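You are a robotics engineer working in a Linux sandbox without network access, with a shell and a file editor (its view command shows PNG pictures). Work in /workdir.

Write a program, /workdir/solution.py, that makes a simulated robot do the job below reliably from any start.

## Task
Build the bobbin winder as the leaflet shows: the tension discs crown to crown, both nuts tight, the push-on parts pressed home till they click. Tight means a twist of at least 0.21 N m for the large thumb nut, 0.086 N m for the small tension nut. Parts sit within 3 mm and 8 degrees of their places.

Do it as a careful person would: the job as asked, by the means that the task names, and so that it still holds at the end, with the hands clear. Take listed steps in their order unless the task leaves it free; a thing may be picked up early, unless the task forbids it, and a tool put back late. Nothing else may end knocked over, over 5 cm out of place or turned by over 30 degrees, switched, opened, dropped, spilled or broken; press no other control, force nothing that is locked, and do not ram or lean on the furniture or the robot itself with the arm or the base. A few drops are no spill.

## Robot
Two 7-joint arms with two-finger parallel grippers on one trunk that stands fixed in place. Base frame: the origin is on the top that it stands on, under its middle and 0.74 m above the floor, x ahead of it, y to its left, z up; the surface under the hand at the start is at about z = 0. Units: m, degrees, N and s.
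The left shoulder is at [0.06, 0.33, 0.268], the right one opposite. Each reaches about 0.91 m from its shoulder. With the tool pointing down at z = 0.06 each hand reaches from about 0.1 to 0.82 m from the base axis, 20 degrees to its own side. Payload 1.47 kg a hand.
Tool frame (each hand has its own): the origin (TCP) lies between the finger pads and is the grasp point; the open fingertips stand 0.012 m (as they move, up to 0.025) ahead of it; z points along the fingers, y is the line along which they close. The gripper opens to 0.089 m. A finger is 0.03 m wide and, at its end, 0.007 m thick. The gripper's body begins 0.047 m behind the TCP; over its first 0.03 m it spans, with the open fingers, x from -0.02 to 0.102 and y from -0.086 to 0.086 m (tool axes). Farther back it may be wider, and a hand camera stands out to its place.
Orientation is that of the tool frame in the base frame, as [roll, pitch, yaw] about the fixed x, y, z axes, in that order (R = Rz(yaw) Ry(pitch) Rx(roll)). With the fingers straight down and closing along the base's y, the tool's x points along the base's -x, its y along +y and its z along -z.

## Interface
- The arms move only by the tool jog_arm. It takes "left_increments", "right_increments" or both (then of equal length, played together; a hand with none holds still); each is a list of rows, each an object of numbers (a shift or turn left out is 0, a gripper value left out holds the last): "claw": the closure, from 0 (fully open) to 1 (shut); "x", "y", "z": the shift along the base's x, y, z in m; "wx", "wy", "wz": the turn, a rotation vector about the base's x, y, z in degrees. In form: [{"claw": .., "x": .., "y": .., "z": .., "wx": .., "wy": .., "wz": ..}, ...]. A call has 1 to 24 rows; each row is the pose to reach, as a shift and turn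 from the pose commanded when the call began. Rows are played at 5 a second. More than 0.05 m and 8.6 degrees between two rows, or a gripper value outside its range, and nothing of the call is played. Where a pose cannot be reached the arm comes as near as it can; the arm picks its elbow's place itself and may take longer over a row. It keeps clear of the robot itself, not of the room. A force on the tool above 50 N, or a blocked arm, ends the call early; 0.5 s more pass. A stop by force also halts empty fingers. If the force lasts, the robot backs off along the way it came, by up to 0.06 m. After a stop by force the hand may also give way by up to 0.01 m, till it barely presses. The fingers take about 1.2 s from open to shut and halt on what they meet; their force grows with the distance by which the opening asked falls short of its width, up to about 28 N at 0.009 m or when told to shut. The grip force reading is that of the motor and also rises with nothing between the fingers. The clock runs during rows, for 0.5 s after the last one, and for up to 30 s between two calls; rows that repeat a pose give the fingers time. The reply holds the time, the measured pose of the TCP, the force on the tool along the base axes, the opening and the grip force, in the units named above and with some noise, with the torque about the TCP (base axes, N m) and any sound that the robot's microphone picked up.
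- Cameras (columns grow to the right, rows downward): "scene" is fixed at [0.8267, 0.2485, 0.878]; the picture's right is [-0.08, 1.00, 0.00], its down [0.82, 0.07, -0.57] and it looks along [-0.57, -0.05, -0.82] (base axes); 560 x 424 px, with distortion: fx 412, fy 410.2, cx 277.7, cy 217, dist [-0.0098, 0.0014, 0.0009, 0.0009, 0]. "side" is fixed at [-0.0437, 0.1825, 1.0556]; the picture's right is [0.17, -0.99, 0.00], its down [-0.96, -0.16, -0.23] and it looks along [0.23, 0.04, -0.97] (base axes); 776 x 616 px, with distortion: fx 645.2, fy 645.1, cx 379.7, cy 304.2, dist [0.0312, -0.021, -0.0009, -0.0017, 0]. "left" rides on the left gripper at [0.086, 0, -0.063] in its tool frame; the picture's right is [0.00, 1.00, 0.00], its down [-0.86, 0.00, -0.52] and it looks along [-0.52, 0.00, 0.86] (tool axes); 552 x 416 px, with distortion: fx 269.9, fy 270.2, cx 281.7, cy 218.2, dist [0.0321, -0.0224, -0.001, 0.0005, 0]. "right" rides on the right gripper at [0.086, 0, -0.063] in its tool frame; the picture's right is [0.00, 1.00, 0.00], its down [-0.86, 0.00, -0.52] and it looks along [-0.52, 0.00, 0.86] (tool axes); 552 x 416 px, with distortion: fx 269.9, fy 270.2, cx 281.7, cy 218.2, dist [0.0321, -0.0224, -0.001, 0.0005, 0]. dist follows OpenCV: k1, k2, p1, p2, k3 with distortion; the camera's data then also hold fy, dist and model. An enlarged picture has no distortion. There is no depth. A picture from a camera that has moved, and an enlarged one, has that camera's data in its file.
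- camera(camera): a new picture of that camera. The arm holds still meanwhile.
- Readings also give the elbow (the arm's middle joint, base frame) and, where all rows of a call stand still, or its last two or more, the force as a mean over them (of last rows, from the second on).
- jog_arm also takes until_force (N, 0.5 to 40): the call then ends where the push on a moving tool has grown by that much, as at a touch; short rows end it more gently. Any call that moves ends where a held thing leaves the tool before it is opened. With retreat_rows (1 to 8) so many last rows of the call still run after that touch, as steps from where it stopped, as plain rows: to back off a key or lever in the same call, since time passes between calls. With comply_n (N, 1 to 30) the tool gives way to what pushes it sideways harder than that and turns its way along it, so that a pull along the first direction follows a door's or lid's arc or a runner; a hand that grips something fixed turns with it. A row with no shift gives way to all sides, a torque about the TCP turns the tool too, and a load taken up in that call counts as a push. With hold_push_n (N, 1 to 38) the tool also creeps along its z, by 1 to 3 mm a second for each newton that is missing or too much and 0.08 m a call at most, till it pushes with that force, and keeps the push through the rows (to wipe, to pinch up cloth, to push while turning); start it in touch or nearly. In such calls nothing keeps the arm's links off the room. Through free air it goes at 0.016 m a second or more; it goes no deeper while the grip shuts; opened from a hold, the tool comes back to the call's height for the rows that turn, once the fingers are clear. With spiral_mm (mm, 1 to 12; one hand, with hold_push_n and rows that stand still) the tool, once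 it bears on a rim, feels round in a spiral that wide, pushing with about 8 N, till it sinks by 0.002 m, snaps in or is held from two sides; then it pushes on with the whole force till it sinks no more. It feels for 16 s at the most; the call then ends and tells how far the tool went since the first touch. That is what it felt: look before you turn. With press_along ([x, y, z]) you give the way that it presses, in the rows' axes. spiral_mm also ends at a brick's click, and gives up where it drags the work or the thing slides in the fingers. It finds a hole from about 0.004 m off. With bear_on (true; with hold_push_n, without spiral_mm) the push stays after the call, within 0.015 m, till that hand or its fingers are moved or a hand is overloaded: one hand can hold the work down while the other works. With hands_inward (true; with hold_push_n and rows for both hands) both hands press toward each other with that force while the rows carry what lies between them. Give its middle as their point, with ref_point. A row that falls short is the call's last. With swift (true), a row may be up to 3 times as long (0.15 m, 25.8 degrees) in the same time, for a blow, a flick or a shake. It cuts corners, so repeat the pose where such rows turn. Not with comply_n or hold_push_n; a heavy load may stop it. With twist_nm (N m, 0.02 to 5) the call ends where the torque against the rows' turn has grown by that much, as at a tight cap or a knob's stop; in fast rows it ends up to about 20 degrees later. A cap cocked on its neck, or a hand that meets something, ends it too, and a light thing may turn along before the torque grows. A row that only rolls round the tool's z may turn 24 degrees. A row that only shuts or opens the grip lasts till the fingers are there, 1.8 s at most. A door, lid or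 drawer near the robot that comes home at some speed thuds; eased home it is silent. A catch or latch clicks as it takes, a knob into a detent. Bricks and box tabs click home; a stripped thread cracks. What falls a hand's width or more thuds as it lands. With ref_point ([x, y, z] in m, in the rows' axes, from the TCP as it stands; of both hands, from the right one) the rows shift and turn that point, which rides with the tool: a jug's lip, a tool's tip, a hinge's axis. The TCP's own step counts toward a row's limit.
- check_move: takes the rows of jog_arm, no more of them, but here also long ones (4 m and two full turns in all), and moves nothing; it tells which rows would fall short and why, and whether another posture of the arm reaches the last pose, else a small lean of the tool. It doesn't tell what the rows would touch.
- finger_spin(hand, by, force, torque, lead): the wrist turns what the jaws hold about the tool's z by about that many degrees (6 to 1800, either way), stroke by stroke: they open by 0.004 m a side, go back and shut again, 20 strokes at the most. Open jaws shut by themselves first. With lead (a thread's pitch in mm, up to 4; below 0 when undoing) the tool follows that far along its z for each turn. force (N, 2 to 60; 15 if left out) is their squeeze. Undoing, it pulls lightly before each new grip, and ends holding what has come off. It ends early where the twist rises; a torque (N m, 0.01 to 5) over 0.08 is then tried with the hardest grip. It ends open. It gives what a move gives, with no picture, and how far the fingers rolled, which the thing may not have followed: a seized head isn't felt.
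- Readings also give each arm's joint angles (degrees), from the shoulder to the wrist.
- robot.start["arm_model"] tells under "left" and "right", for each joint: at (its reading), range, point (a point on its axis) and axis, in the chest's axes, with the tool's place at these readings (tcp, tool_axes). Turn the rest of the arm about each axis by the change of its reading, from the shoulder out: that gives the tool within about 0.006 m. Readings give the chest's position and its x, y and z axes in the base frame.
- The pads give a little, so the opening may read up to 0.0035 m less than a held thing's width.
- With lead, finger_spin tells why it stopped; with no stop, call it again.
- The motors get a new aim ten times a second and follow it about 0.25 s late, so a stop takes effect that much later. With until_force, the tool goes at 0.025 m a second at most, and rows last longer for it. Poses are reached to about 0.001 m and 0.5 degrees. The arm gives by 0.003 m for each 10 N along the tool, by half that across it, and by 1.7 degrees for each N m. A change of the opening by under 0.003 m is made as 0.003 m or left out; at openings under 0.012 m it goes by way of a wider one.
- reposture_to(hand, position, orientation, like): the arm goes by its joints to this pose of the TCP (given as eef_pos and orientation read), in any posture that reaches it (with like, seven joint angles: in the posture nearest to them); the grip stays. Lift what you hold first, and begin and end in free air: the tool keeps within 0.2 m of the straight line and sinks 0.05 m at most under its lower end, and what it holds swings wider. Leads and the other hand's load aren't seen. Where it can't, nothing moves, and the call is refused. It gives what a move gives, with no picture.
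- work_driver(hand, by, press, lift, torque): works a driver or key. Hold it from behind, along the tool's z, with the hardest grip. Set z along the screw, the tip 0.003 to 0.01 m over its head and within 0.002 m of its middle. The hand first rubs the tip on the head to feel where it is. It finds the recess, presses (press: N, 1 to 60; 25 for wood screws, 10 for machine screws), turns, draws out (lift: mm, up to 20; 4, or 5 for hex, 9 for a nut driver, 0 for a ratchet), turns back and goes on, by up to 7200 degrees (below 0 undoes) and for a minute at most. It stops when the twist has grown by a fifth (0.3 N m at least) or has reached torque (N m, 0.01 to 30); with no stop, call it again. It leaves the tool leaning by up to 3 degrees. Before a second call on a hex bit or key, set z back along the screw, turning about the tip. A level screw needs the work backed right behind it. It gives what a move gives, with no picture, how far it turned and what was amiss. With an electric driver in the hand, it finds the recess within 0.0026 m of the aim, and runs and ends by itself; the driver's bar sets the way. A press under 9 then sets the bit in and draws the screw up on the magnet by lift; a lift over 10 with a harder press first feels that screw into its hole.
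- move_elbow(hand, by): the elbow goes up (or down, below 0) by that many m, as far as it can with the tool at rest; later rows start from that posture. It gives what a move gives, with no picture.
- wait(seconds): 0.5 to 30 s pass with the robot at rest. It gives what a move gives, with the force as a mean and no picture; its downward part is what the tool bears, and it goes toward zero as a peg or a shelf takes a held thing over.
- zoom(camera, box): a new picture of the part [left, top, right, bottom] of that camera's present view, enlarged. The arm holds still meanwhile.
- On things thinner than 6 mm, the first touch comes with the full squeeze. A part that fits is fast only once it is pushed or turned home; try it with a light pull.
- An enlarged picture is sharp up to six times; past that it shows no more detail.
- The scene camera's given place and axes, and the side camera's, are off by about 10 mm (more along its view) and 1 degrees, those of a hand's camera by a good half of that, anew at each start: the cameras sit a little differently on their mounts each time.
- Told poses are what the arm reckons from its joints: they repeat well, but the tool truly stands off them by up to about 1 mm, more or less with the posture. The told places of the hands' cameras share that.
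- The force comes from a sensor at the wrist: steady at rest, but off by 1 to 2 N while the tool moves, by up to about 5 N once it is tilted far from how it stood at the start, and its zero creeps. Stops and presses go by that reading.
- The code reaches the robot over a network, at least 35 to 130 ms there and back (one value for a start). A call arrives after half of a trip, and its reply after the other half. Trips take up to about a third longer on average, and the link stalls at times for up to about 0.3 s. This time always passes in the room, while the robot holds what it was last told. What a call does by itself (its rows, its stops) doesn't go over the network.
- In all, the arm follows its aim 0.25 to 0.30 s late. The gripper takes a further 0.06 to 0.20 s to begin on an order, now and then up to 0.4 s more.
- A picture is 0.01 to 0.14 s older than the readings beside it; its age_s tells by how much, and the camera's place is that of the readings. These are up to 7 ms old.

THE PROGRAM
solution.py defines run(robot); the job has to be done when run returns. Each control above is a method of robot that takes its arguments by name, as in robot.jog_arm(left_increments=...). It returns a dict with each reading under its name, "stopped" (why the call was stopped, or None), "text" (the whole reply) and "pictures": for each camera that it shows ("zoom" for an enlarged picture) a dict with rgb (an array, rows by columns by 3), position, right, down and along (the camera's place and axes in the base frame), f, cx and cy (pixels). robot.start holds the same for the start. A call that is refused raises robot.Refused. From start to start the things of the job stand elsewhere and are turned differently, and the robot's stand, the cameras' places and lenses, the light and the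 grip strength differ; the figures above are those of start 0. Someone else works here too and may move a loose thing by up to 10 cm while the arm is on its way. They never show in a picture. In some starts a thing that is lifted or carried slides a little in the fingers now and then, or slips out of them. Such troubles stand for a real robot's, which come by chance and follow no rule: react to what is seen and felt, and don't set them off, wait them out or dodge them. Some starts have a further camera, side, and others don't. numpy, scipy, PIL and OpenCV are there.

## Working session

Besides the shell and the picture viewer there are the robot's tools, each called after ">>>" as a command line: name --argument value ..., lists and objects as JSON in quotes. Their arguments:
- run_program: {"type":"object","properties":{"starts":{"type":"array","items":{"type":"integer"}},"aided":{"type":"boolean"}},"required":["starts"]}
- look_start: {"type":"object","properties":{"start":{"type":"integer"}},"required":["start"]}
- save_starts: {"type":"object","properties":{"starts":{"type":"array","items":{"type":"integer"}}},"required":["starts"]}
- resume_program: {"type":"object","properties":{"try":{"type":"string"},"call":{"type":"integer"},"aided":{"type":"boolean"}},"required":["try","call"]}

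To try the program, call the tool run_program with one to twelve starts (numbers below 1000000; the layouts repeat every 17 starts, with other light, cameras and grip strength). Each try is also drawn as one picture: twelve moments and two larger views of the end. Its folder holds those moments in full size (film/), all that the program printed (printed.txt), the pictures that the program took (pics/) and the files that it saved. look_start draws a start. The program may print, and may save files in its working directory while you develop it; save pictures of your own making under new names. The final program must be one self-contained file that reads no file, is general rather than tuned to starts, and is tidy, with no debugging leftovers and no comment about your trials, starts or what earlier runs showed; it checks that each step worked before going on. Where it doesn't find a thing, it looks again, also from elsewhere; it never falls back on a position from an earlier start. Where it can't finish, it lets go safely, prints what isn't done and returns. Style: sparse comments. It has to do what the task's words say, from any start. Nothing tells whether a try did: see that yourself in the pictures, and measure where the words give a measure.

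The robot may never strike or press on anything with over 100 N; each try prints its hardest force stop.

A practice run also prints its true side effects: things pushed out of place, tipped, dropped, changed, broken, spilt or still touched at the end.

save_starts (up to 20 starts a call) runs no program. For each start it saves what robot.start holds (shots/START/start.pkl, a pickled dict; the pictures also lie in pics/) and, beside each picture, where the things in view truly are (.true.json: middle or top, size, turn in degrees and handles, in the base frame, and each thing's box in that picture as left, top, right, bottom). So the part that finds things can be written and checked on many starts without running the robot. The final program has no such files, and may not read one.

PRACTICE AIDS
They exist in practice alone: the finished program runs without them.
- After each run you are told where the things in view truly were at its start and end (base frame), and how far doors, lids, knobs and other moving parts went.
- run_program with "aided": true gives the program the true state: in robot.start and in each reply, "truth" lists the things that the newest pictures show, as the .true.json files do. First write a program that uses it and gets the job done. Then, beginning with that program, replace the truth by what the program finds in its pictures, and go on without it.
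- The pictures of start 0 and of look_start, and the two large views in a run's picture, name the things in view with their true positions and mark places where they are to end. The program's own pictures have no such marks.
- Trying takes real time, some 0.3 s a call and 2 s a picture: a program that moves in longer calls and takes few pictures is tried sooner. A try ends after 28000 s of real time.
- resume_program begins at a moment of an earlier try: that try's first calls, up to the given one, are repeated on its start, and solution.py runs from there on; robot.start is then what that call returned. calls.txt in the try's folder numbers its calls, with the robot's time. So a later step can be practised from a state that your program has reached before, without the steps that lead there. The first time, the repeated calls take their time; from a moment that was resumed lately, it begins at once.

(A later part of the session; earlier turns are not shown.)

View /workdir/runs/065_start191/film.png

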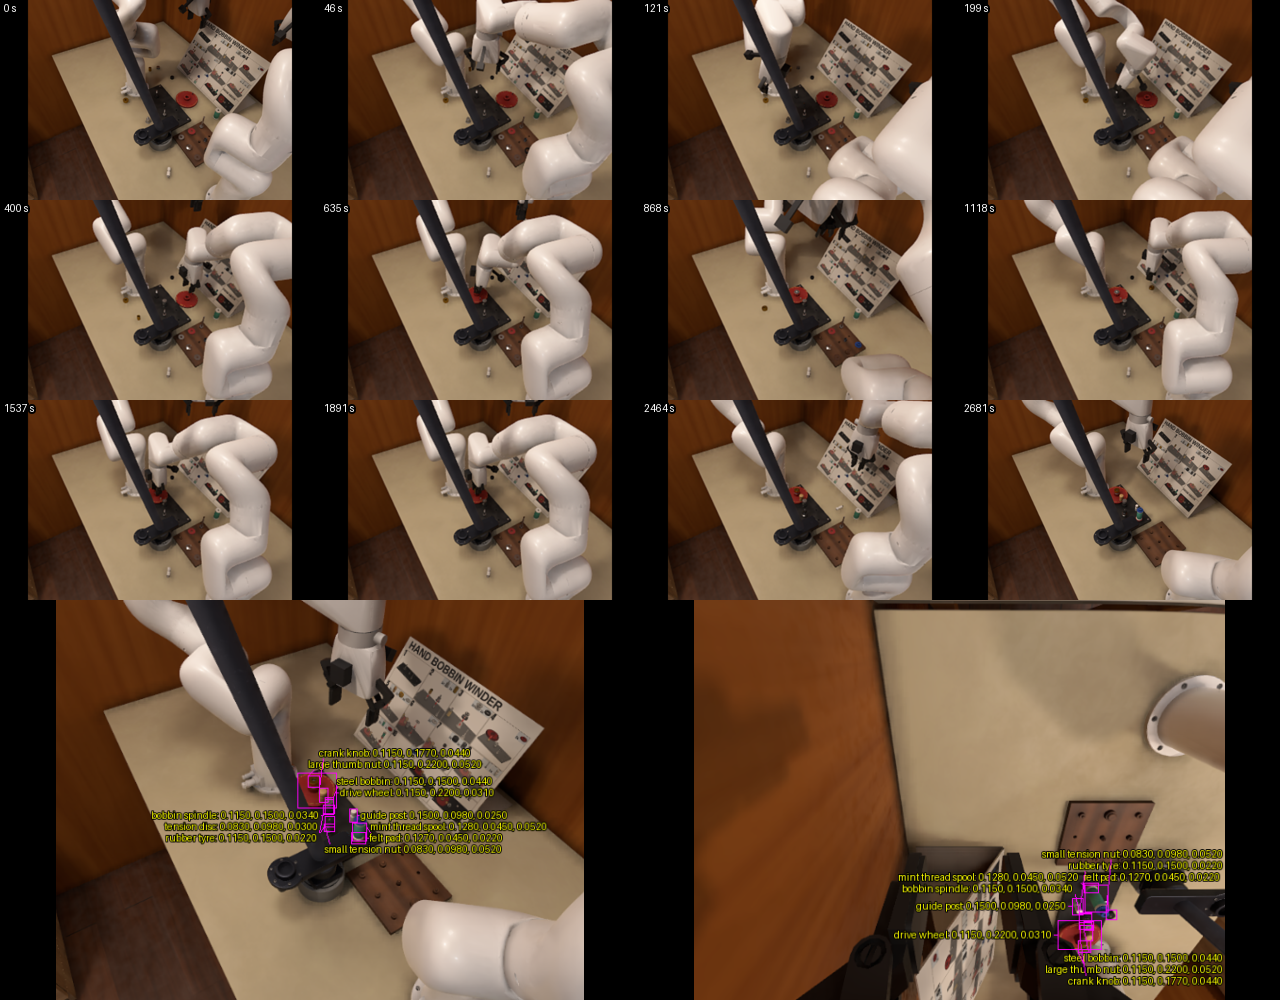

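View /workdir/v/a.png

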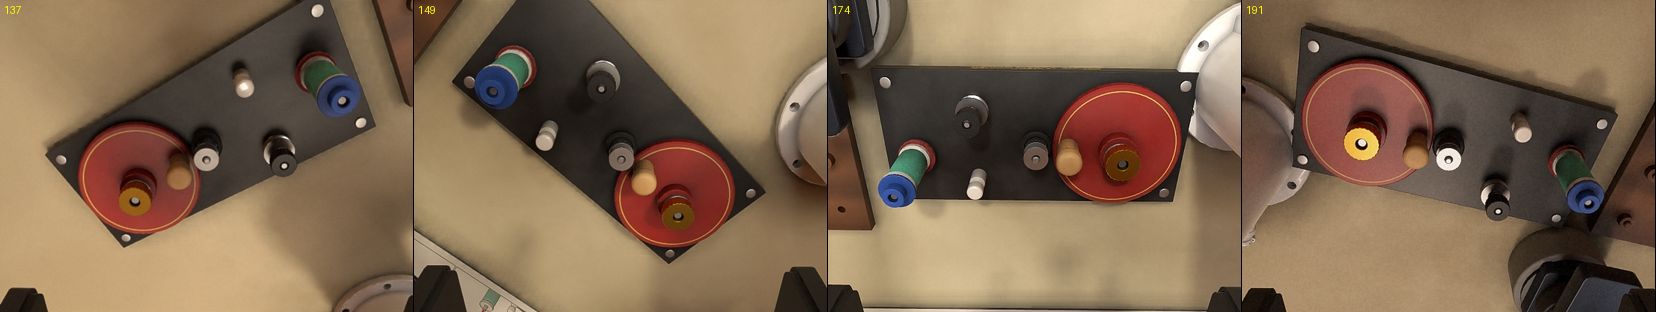

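```bash
cd /workdir; ls runs/065_start191/pics | wc -l; ls runs/065_start191/pics | grep png | sort -n | awk '{printf "%s ", $0}' | cut -c1-6000; echo; cat src/50_pick.py
```

```text
542
000_left.png 000_right.png 000_scene.png 000_side.png 003_scene.png 004_right.png 005_left.png 006_side.png 011_zoom.png 015_zoom.png 018_zoom.png 022_zoom.png 026_zoom.png 029_zoom.png 033_zoom.png 037_zoom.png 042_zoom.png 049_zoom.png 054_zoom.png 060_zoom.png 064_zoom.png 068_zoom.png 082_zoom.png 083_zoom.png 084_zoom.png 085_zoom.png 086_zoom.png 087_zoom.png 088_zoom.png 089_zoom.png 090_zoom.png 091_zoom.png 092_zoom.png 093_zoom.png 094_zoom.png 096_zoom.png 097_zoom.png 098_zoom.png 099_zoom.png 100_zoom.png 103_zoom.png 104_zoom.png 105_zoom.png 107_zoom.png 108_zoom.png 111_zoom.png 112_zoom.png 114_zoom.png 115_zoom.png 116_zoom.png 122_zoom.png 123_zoom.png 124_zoom.png 125_zoom.png 126_zoom.png 127_zoom.png 128_zoom.png 133_zoom.png 134_zoom.png 135_zoom.png 136_zoom.png 142_zoom.png 143_zoom.png 144_zoom.png 145_zoom.png 152_zoom.png 164_zoom.png 165_zoom.png 166_zoom.png 172_zoom.png 179_zoom.png 185_zoom.png 186_zoom.png 207_zoom.png 214_zoom.png 220_zoom.png 229_zoom.png 230_zoom.png 246_zoom.png 252_zoom.png 258_zoom.png 265_zoom.png 266_zoom.png 292_zoom.png 299_zoom.png 306_zoom.png 307_zoom.png 322_zoom.png 333_zoom.png 349_zoom.png 354_zoom.png 360_zoom.png 380_zoom.png 381_zoom.png 382_zoom.png 383_zoom.png 388_zoom.png 393_zoom.png 399_zoom.png 424_zoom.png 425_zoom.png 426_zoom.png 427_zoom.png 428_zoom.png 434_zoom.png 438_zoom.png 444_zoom.png 450_zoom.png 451_zoom.png 452_zoom.png 490_zoom.png 498_zoom.png 499_zoom.png 506_zoom.png 512_zoom.png 518_zoom.png 519_zoom.png 540_zoom.png 607_zoom.png 614_zoom.png 620_zoom.png 629_zoom.png 630_zoom.png 643_zoom.png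 681_zoom.png 682_zoom.png 697_zoom.png 704_zoom.png 714_zoom.png 715_zoom.png 716_zoom.png 717_zoom.png 718_zoom.png 723_zoom.png 724_zoom.png 734_zoom.png 741_zoom.png 748_zoom.png 749_zoom.png 750_zoom.png 751_zoom.png 752_zoom.png 753_zoom.png 754_zoom.png 757_zoom.png 758_zoom.png 795_zoom.png 802_zoom.png 822_zoom.png 823_zoom.png 824_zoom.png 825_zoom.png 826_zoom.png 831_zoom.png 837_zoom.png 852_zoom.png 853_zoom.png 854_zoom.png 855_zoom.png 858_zoom.png 859_zoom.png 867_zoom.png 874_zoom.png 888_zoom.png 889_zoom.png 890_zoom.png 891_zoom.png 892_zoom.png 893_zoom.png 894_zoom.png 899_zoom.png 905_zoom.png 913_zoom.png 914_zoom.png 915_zoom.png 916_zoom.png 919_zoom.png 920_zoom.png 925_zoom.png 932_zoom.png 947_zoom.png 948_zoom.png 949_zoom.png 950_zoom.png 951_zoom.png 952_zoom.png 953_zoom.png 958_zoom.png 965_zoom.png 985_zoom.png 986_zoom.png 987_zoom.png 988_zoom.png 993_zoom.png 1000_zoom.png 1014_zoom.png 1015_zoom.png 1016_zoom.png 1017_zoom.png 1018_zoom.png 1019_zoom.png 1020_zoom.png 1028_zoom.png 1034_zoom.png 1043_zoom.png 1047_zoom.png 1048_zoom.png 1436_zoom.png 1440_zoom.png 1447_zoom.png 1454_zoom.png 1462_zoom.png 1463_zoom.png 1480_zoom.png 1481_zoom.png 1505_zoom.png 1516_zoom.png 1522_zoom.png 1528_zoom.png 1536_zoom.png 1537_zoom.png 1560_zoom.png 1566_zoom.png 1572_zoom.png 1580_zoom.png 1581_zoom.png 1599_zoom.png 1606_zoom.png 1612_zoom.png 1618_zoom.png 1619_zoom.png 1634_zoom.png 1639_zoom.png 1645_zoom.png 1653_zoom.png 1654_zoom.png 1674_zoom.png 1679_zoom.png 1680_zoom.png 1686_zoom.png 1693_zoom.png 1707_zoom.png 1708_zoom.png 1709_zoom.png 1710_zoom.png 1711_zoom.png 1712_zoom.png 1713_zoom.png 1718_zoom.png 1725_zoom.png 1733_zoom.png 1734_zoom.png 1754_zoom.png 1760_zoom.png 1766_zoom.png 1767_zoom.png 1788_zoom.png 1794_zoom.png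 1800_zoom.png 1801_zoom.png 1816_zoom.png 1820_zoom.png 1826_zoom.png 1832_zoom.png 1833_zoom.png 1848_zoom.png 1854_zoom.png 1860_zoom.png 1866_zoom.png 1867_zoom.png 1889_zoom.png 



# ---------------------------------------------------------------- taking and putting down

CARRY_HEIGHT = 68
THIN = 1  # with less headroom a part has to be pinched by the fingers' corners
LEANS = tuple(sign * lean for lean in (0, 12, 20, 26, 35, 45, 55, 63, 70) for sign in (1, -1))

# A held part is to come down by rise to any of the poses, and may be let go above it by any of the lifts.
Goal = namedtuple('Goal', 'poses rise lifts leans')


def squared(pose):
    """The same axis and foot, with x in the upright plane through the axis."""
    return frame(place_of(pose), heading(axis_of(pose)) * Z) @ frame(turn=tilt_of(pose) * Y)


def reversed_pose(name, pose):
    return pose @ frame(PARTS[name].solid.height * Z, 180 * X)


def spun(pose):
    return np.array([pose @ frame(turn=spin * Z) for spin in YAWS])


def corner_grasps(foot, width):
    """Tool poses that pinch a flat, thin part with the corners of the fingers, which alone get low enough on it."""
    corner = (-FINGER_HALF_WIDTH, 0, tip_reach(width))
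    tools = [downward(yaw, -lean) for lean in (63, 70) for yaw in YAWS]
    return np.array([moved(tool, foot + unit(axis_of(tool) * [1, 1, 0]) - apply(tool, corner)) for tool in tools])


class Picker(Store):
    """Takes loose parts so that they can be brought to a goal, by way of the bench if need be."""

    def headroom(self, name, pose, hold):
        """How far the fingertips may reach below the place where they take a part."""
        return apply(pose, hold.height * Z)[2] - self.support_under(middle_of(name, pose))[1] - 0.7

    def grasps(self, name, pose, hold, leans):
        """Tool poses that take a part across its axis with the fingertips clear of its support, and their costs."""
        contact, skin = apply(pose, hold.height * Z), apply(pose, skin_of(PARTS[name].solid)[:, :3])
        headroom, tools, costs = self.headroom(name, pose, hold), [], []
        if headroom < THIN:
            tools = corner_grasps(contact - (headroom + 0.7) * Z, hold.width)
            return tools, 10 + 8 * axis_of(tools)[:, 2]
        corners = [(side * FINGER_HALF_WIDTH, 0, tip_reach(hold.width)) for side in (1, -1)]
        for yaw in YAWS:
            square = squared(pose) @ downward(yaw)
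            plumb = 5 * round(np.degrees(np.arctan2(-square[2, 0], -square[2, 2])) / 5)
            for tilt in {0, *(plumb + lean for lean in leans)}:
                tool = square @ frame(turn=tilt * Y)
                lean, roll, down = -tool[2, :3]
                room = headroom - abs(roll) * (hold.width / 2 + 7)
                overhang = min(room, hold.depth + 12 * abs(lean)) / (2 * abs(lean) + 1e-6)
                least = np.clip(FINGER_HALF_WIDTH - overhang, 0, 10)
                asides = {np.sign(lean) * least, *((-9, 9) if leans or tilt else ())}
                for aside in asides if down > 0.3 > abs(roll) else ():
                    depth = min(hold.depth, (room - FINGER_HALF_WIDTH * abs(lean) + aside * lean) / down)
                    at = moved(tool, contact - apply(tool, (aside, 0, tip_reach(hold.width) - depth)))
                    if name == 'wheel' and apply(inverse(pose) @ at, corners)[:, 2].min() < CRANK_FOOT - 0.5:
                        continue
                    x, y, z = apply(inverse(at), skin).T
                    between = (abs(x) < FINGER_HALF_WIDTH + 1) & (z < tip_reach(hold.width) + 0.5)
                    if depth > min(2.5, headroom - 0.3) and (abs(y[between]) <= hold.width / 2 + 0.5).all():
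                        tools.append(at)
                        costs.append(abs(tilt) / 25 + 2 * lean ** 2 + 12 * abs(roll) + 4 / max(depth, 1)
                                     + abs(aside) / 8)
        return np.reshape(tools, (-1, 4, 4)), np.array(costs)

    def grasp_room(self, name, pose, hold, tools):
        """The room round the fingers while they close on a part."""
        near = (name, self.support_under(middle_of(name, pose))[0])
        return np.minimum(*(self.hand_room(tools, hold.width + more, near=near, held=('unseen',)) for more in (0, 11)))

    def place_options(self, hand, name, grip, width, goal):
        """Ways to bring a part, gripped like this, to a goal; each is tagged with the part's pose and the lift."""
        tools, held = goal.poses @ inverse(grip), (name, 'unseen')
        lifts = np.full(len(tools), np.inf)
        for lift in goal.lifts:
            index = np.flatnonzero(lifts == np.inf)
            lifted = raised(tools[index], lift)
            room = np.minimum(*(self.hand_room(lifted, width + more, held=held) for more in (1.5, 7)))
            lifts[index[room > 0.7]] = lift
        index = np.flatnonzero(lifts < np.inf)
        poses, tools, lifts = goal.poses[index], tools[index], lifts[index]
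        return [option._replace(tag=(poses[option.tag], lifts[option.tag])) for option in self.options(
            hand, raised(tools, lifts), width + 7, goal.rise - lifts, 0.3 * lifts, held=held)]

    def picks(self, name, pose, leans):
        """Ways to take a part; each is tagged with the part's pose and the hold."""
        part, picks = PARTS[name], []
        near = (name, self.support_under(middle_of(name, pose))[0])
        rise = max(CARRY_HEIGHT, part.solid.height * abs(pose[2, 2]) + 25 - part.holds[0].height + part.holds[0].depth)
        for way_up in [pose, reversed_pose(name, pose)] if name in REVERSIBLE else [pose]:
            for hold in part.holds[:None if leans else 1]:
                tools, costs = self.grasps(name, way_up, hold, leans)
                costs = costs + 12 * np.exp(-self.grasp_room(name, pose, hold, tools).clip(-5) / 0.8)
                picks += [pick._replace(tag=(way_up, hold), cost=pick.cost + 0.5 * (hand is not self.busy))
                          for hand in self.ready_hands()
                          for pick in self.options(hand, tools, hold.width + 11, rise, costs, near, ('unseen',))
                          if pick.cost < 40]
        return sorted(picks, key=lambda pick: pick.cost)

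    def plan(self, name, pose, goal):
        """The picks from which a part can be brought to a goal, with their whole cost."""
        plans, onward, cheapest = [], {}, np.inf
        for leans in ((), goal.leans)[:1 + bool(goal.leans)]:
            for pick in self.picks(name, pose, leans):
                if pick.cost > cheapest + 1:
                    break
                grip = inverse(pick.pose) @ pick.tag[0]
                key = (pick.hand.side, *np.round(np.r_[place_of(grip) / 2, 12 * grip[:3, 0 if name == 'wheel' else 2]]))
                if key not in onward:
                    onward[key] = self.place_options(pick.hand, name, grip, pick.tag[1].width, goal)[:1]
                for place in onward[key]:
                    plans.append(pick._replace(cost=pick.cost + place.cost))
                    cheapest = min(cheapest, plans[-1].cost)
            if cheapest < 13:
                break
        return plans

    def pick(self, name, goal):
        """Takes a loose part; returns the hand, or None if no grasp leads to the goal."""
        for count in range(4):
            option = self.reach(self.plan(name, self.loose[name].pose, goal))
            if option is None:
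                return None
            hand, (planned, hold) = option.hand, option.tag
            self.inspect(hand, name)
            pose = self.loose[name].pose
            pose = reversed_pose(name, pose) if name in REVERSIBLE and axis_of(pose) @ axis_of(planned) < 0 else pose
            before, after = (apply(each, hold.height * Z) for each in (planned, pose))
            turn = (turn_between(planned, pose) if name == 'wheel'
                    else np.degrees(np.cross(axis_of(planned), axis_of(pose))))
            #L log('PICK', name, hand.side, 'cost %.1f' % option.cost, 'lean %.0f' % (180 - tilt_of(option.pose)), 'off', after - before, turn, 'grip', place_of(inverse(option.pose) @ planned))
            target = frame(after, turn) @ frame(-before) @ option.pose
            change = max(norm(after - before) / 3, abs(after - before)[2], norm(turn) / 4)
            if (axis_of(pose) @ axis_of(planned) > 0 and change < 1 + count / 3
                    and self.grasp_room(name, pose, hold, target[None])[0] > 1 - count / 2):
                self.grasp(hand, name, pose, hold, target)
                return hand
        raise Trouble(f'the {name} could not be measured')

    def grasp(self, hand, name, pose, hold, target):
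        tips = apply(target, finger_spheres(hold.width)[-4:, :3])[:, 2].min() - 0.5
        top = apply(pose, skin_of(PARTS[name].solid)[:, :3])[:, 2].max()
        advance = (tip_reach(hold.width) - tip_reach(hand.width)) * -target[2, 2]
        close_to_support = tips < self.support_under(middle_of(name, pose))[1] + 1.5
        thin = self.headroom(name, pose, hold) < THIN
        self.jog(hand, raised(target, max(top + 8 - tips, 10)))
        if (self.jog(hand, raised(target, 3), step=4, until_force=4)
                or self.jog(hand, raised(target, -(advance + 2 + 2 * thin) * close_to_support), step=1, until_force=3)):
            self.jog(hand, raised(hand.aim, advance + 0.4 * (not thin)))
        elif close_to_support and hand.pose[2, 3] < target[2, 3]:
            self.jog(hand, target)
        if hand.pose[2, 3] < target[2, 3] + 2.5:
            if thin:  # the full squeeze would make the fingers ride up on it while it lies
                self.set_jaws(hand, hold.width + 4.5)
                self.jog(hand, hand.aim, hold.width - 1.4, dwell=3)
                self.jog(hand, raised(hand.aim, 6), step=2)
            self.jog(hand, hand.aim, 0, dwell=2)
        self.forget_part(name)
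        self.last_seen[name] = middle_of(name, pose)
        if not hold.width - 4 < hand.width < hold.width + 2:
            hand.balked.append(raised(target, hand.hover - target[2, 3]))
            raise Trouble(f'the fingers missed the {name}')
        grip = inverse(hand.pose) @ raised(pose, 6 * thin)
        contact = apply(grip, hold.height * Z)
        square = np.degrees(np.cross(axis_of(grip), unit(axis_of(grip) * [1, 0, 1])))
        hand.held, hand.held_width, hand.came_from = name, hand.width, pose
        self.origins.setdefault(name, pose)
        self.set_grip(hand, frame(contact * [1, 0, 1], square) @ frame(-contact) @ grip)
        self.sort_out()
        self.measure_grip(hand, resting=True)
        self.jog(hand, raised(hand.aim, 6), step=3)
        self.withdraw(hand)

    def set_grip(self, hand, grip):
        hand.grip, hand.load = grip, carried(grip[None], skin_of(PARTS[hand.held].solid))[0]

    def measure_grip(self, hand, resting=False):
        """Sees how the part sits between the fingers; tells whether it has slid.

        One picture hardly tells a shift along the fingers from one across them. But while the part still rests its
        height is known, and later it is far likelier to slide down than aside."""
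        name = hand.held
        view = self.zoom(hand, middle_of(name, hand.pose @ hand.grip), 22 + size_of(name))
        down = unit(-view.tool[2, :3] * [1, 0, 1])
        axes = np.array([np.cross(Y, down), Y, down])

        def grip_at(x):
            return swung(name, hand.grip, np.r_[x[:3] @ axes, x[3:]])

        def bodies(x):
            return [(view, *body) for body in bodies_of(name, view.tool @ grip_at(x))]

        def share(x, slack=0.25):
            found, length = view.support(*bodies(x)[0][1:], slack=slack)
            return found * min(1, length / (whole + 1e-6))

        def fitted(asides, drops, tilts, sigma):
            starts = [np.r_[aside, 0.0, drop, 0, tilt, 0] for aside in asides for drop in drops for tilt in tilts]
            rough = max(starts, key=lambda x: share(x, 0.6) - 0.015 * norm(x * [1, 0, 0.35, 0, 0.3, 0]))
            return fit(bodies, rough, sigma, [2, 1.2, 0.7, 0.4, 0.3])

        whole = view.support(*bodies(np.zeros(6))[0][1:])[1]
        if resting:
            x = fitted([0], [0], [0], [1.5, 0.5, 0.15, 0.4, 0.5, 2])
        else:
            x = fitted([0], range(-4, 13), [0], [0.12, 0.3, 2, 0.3, 0.4, 2])
            free = fitted(np.arange(-7.5, 8, 1.5), (-4, -2, 0, 2, 4), range(-20, 21, 5), [2, 0.5, 2, 0.7, 4, 2])
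            #L log('   likely', x, '%.2f' % share(x), 'free', free, '%.2f' % share(free))
            x = free if share(free) > share(x) + 0.3 else x
        self.set_grip(hand, grip_at(x))
        #L log('GRIP', name, 'rest' if resting else '', x, '%.2f' % share(0 * x)); truth_grip(hand)
        return (abs(x[[0, 2, 4]]) > [1.5, 1.5, 3]).any()

    def let_go(self, hand, width):
        hand.empty()
        self.set_jaws(hand, width + 8)
        self.withdraw(hand)

    def free_spots(self):
        """A few places on the bench with room round them, within easy reach of the hands; the best first."""
        grid = apply(self.room, np.mgrid[-400:401:20, -280:141:20, 0:1].reshape(3, -1).T)
        room = distances(self.blocks(('bench', 'unseen')), np.c_[grid + 6 * Z, np.zeros(len(grid))])
        stretch = np.mean([((norm(grid - hand.foot) - 420) / 160) ** 2 for hand in self.ready_hands()], 0)
        sides = np.cross(self.busy.foot, np.vstack([place_of(self.plate), grid]))[:, 2] > 0
        past_mast = sides[1:] != sides[0]
        costs, spots = 12 * np.exp(-room / 35) + stretch + 4 * past_mast + norm(grid - place_of(self.plate)) / 300, []
        for _ in range(3):
            spots.append(grid[costs.argmin()])
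            costs = costs + 20 * (norm(grid - spots[-1]) < 130)
        return spots

    def rests(self, name):
        """Poses in which a part may be let go on a free spot, grouped by tilt and spot, the more upright first."""
        solid, spots = PARTS[name].solid, self.free_spots()
        tilts = [tilt for tilt in map(tilt_of, solid.stances) if tilt < 135]
        if tilts[0] < 1:
            tipping = np.degrees(np.arctan2(solid.outline[solid.outline[:, 1] < 0.1, 0].max(), solid.middle[2]))
            tilts += [share * tipping for share in (0.4, 0.8) if tipping > 40]
        return [standing(solid, tilt, spot) for tilt in sorted(tilts) for spot in spots]

    def bench_goal(self, poses, lifts=(0, 2, 4)):
        return Goal(np.concatenate([spun(pose) for pose in poses]), CARRY_HEIGHT + lifts[0], lifts, LEANS)

    def set_down(self, hand, wished=()):
        """Puts the held part on the bench: as wished, or so that it rests, or back, or else just as it is held."""
        name = hand.held
        as_held = standing(PARTS[name].solid, tilt_of(hand.pose @ hand.grip), self.free_spots()[0])
        goals = [self.bench_goal(poses) for poses in (*self.rests(name), [hand.came_from])]
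        for goal in (*wished, *goals, self.bench_goal(as_held, range(0, 30, 3))):
            option = self.reach(self.place_options(hand, name, hand.grip, hand.held_width, goal))
            if option is not None:
                self.jog(hand, raised(option.pose, 14))
                self.jog(hand, raised(option.pose, -1.5 * (option.tag[1] == 0)), step=1.5, until_force=3)
                self.last_seen[name] = middle_of(name, hand.pose @ hand.grip)
                return self.let_go(hand, hand.width + 4)
        raise Impasse(f'the {name} can be neither put on nor put down')

    def stopovers(self, name, goal):
        """Goals on free spots for a part: more upright than it is, or at least so that it can go on to its goal."""
        tilt = tilt_of(self.loose[name].pose)
        tilt = min(tilt, 180 - tilt) if name in REVERSIBLE else tilt
        if tilt > 135:
            yield from (self.bench_goal(poses) for poses in self.rests(name) if tilt_of(poses[0]) > tilt - 110)
            yield from self.overturns(name)
            return
        for poses in self.rests(name):
            if tilt_of(poses[0]) > tilt - 20:
                plans = [self.plan(name, pose, goal) if tilt_of(pose) < tilt + 35 else [] for pose in poses]
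                costs = [min((pick.cost for pick in plan), default=np.inf) for plan in plans]
                poses = [pose for pose, cost in zip(poses, costs) if cost < min(*costs, 20) + 2.5]
            if poses:
                yield self.bench_goal(poses)

    def overturns(self, name):
        """Goals for a part that lies upside down: just past its tipping point, as low as the hand allows.

        A thin one goes back onto its peg first, where the fingers can take it aslant."""
        solid, spots = PARTS[name].solid, self.free_spots()
        for lift, past in ((0, 30), (0, 18), (20, 30), (20, 18), (0, 9), (20, 9)):
            poses = [pose for spot in spots[:2] for pose in standing(solid, tipping(solid) - past, spot)]
            yield self.bench_goal(poses, range(lift, lift + 20, 4))
        if name in self.origins and norm(place_of(self.origins[name] - self.loose[name].pose)) > 20:
            yield self.bench_goal([reversed_pose(name, self.origins[name])])

    def rearrange(self, name, goal):
        for stopover in self.stopovers(name, goal) if self.picks(name, self.loose[name].pose, LEANS) else ():
            hand = self.pick(name, stopover)
            if hand is not None:
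                #L log('REARRANGE', name, '->', tilt_of(stopover.poses[0]), place_of(stopover.poses[0]), stopover.lifts)
                return self.set_down(hand, [stopover])
        self.nudge(name)

    def drags(self, name):
        """Ways to put the shut fingertips on a part's top; each is tagged with a drag toward freer ground."""
        skin = apply(self.loose[name].pose, skin_of(PARTS[name].solid)[:, :3])
        crest = skin[skin[:, 2] > skin[:, 2].max() - 1].mean(0)
        blocks = self.blocks(('bench', 'unseen', name, self.support_under(crest)[0]))
        corners = [(x, y, tip_reach(0)) for x in (-FINGER_HALF_WIDTH, FINGER_HALF_WIDTH) for y in (-7, 7)]
        manner, poses, ways, costs = dict(near=(name,), held=('unseen',)), [], [], []
        wide_bore = PARTS[name].solid.bore > 6  # the tips' short edge would wedge in it
        attitudes = [(lean, turn) for lean in (0, 25, 50) for turn in range(0, 360, 90)
                     if not (wide_bore and lean and turn % 180 == 0)]
        for yaw in YAWS:
            way = 40 * downward(yaw)[:3, 0]
            room = [distances(blocks, np.c_[skin + share * way, 0 * skin[:, 0]]).min() for share in (0.2, 0.5, 1)]
            for lean, turn in attitudes:
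                pose = frame(turn=lean * np.cross(Z, unit(way))) @ downward(yaw + turn)
                tips = apply(pose, corners)
                back = 0.2 * (lean == 0 and turn % 180 == 0)
                pose = moved(pose, crest - back * way - tips[tips[:, 2] < tips[:, 2].min() + 1].mean(0))
                if self.hand_room(np.linspace(pose, moved(pose, way), 5), 0, **manner).min() > 0.5:
                    poses, ways = poses + [pose], ways + [way]
                    costs.append(3 * np.exp(-np.array(room) / 8).sum() - 5 * back + lean / 20 + self.random.uniform())
        return [option._replace(tag=ways[option.tag]) for hand in self.ready_hands() for rise in (CARRY_HEIGHT, 15)
                for option in self.options(hand, poses, 0, rise, np.add(costs, 60 / rise), **manner)]

    def nudge(self, name):
        option = self.reach(self.drags(name))
        if option is None:
            raise Trouble(f'the {name} is out of reach')
        hand, way = option.hand, option.tag
        #L log('NUDGE', name, place_of(option.pose), way, 'lean %.0f cost %.1f' % (180 - tilt_of(option.pose), option.cost))
        self.last_seen[name] = middle_of(name, self.loose[name].pose) + 0.7 * way
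        self.forget_part(name)
        self.jog(hand, raised(option.pose, 8))
        self.jog(hand, option.pose, step=1.5, until_force=3)
        self.jog(hand, hand.aim, dwell=10, hold_push_n=5, press_along=[0, 0, -1])
        self.jog(hand, moved(hand.aim, way), step=3, until_force=10)
        self.jog(hand, raised(hand.aim, 12), step=4)
        self.withdraw(hand)

    def fetch(self, name, goal):
        """Gets a part into a hand so that it can go to its goal, and returns the hand."""
        for count in range(5):
            if not self.sure_of(name):
                self.find(name)
            hand = self.pick(name, goal)
            if hand is not None:
                return hand
            if count == 0:
                hand, _ = self.look(self.ready_hands(), middle_of(name, self.loose[name].pose), 170, 200, skip=(name,))
                if hand is not None:
                    self.inspect(hand, name)
            else:
                self.rearrange(name, goal)
        raise Trouble(f'the {name} is out of reach')
```

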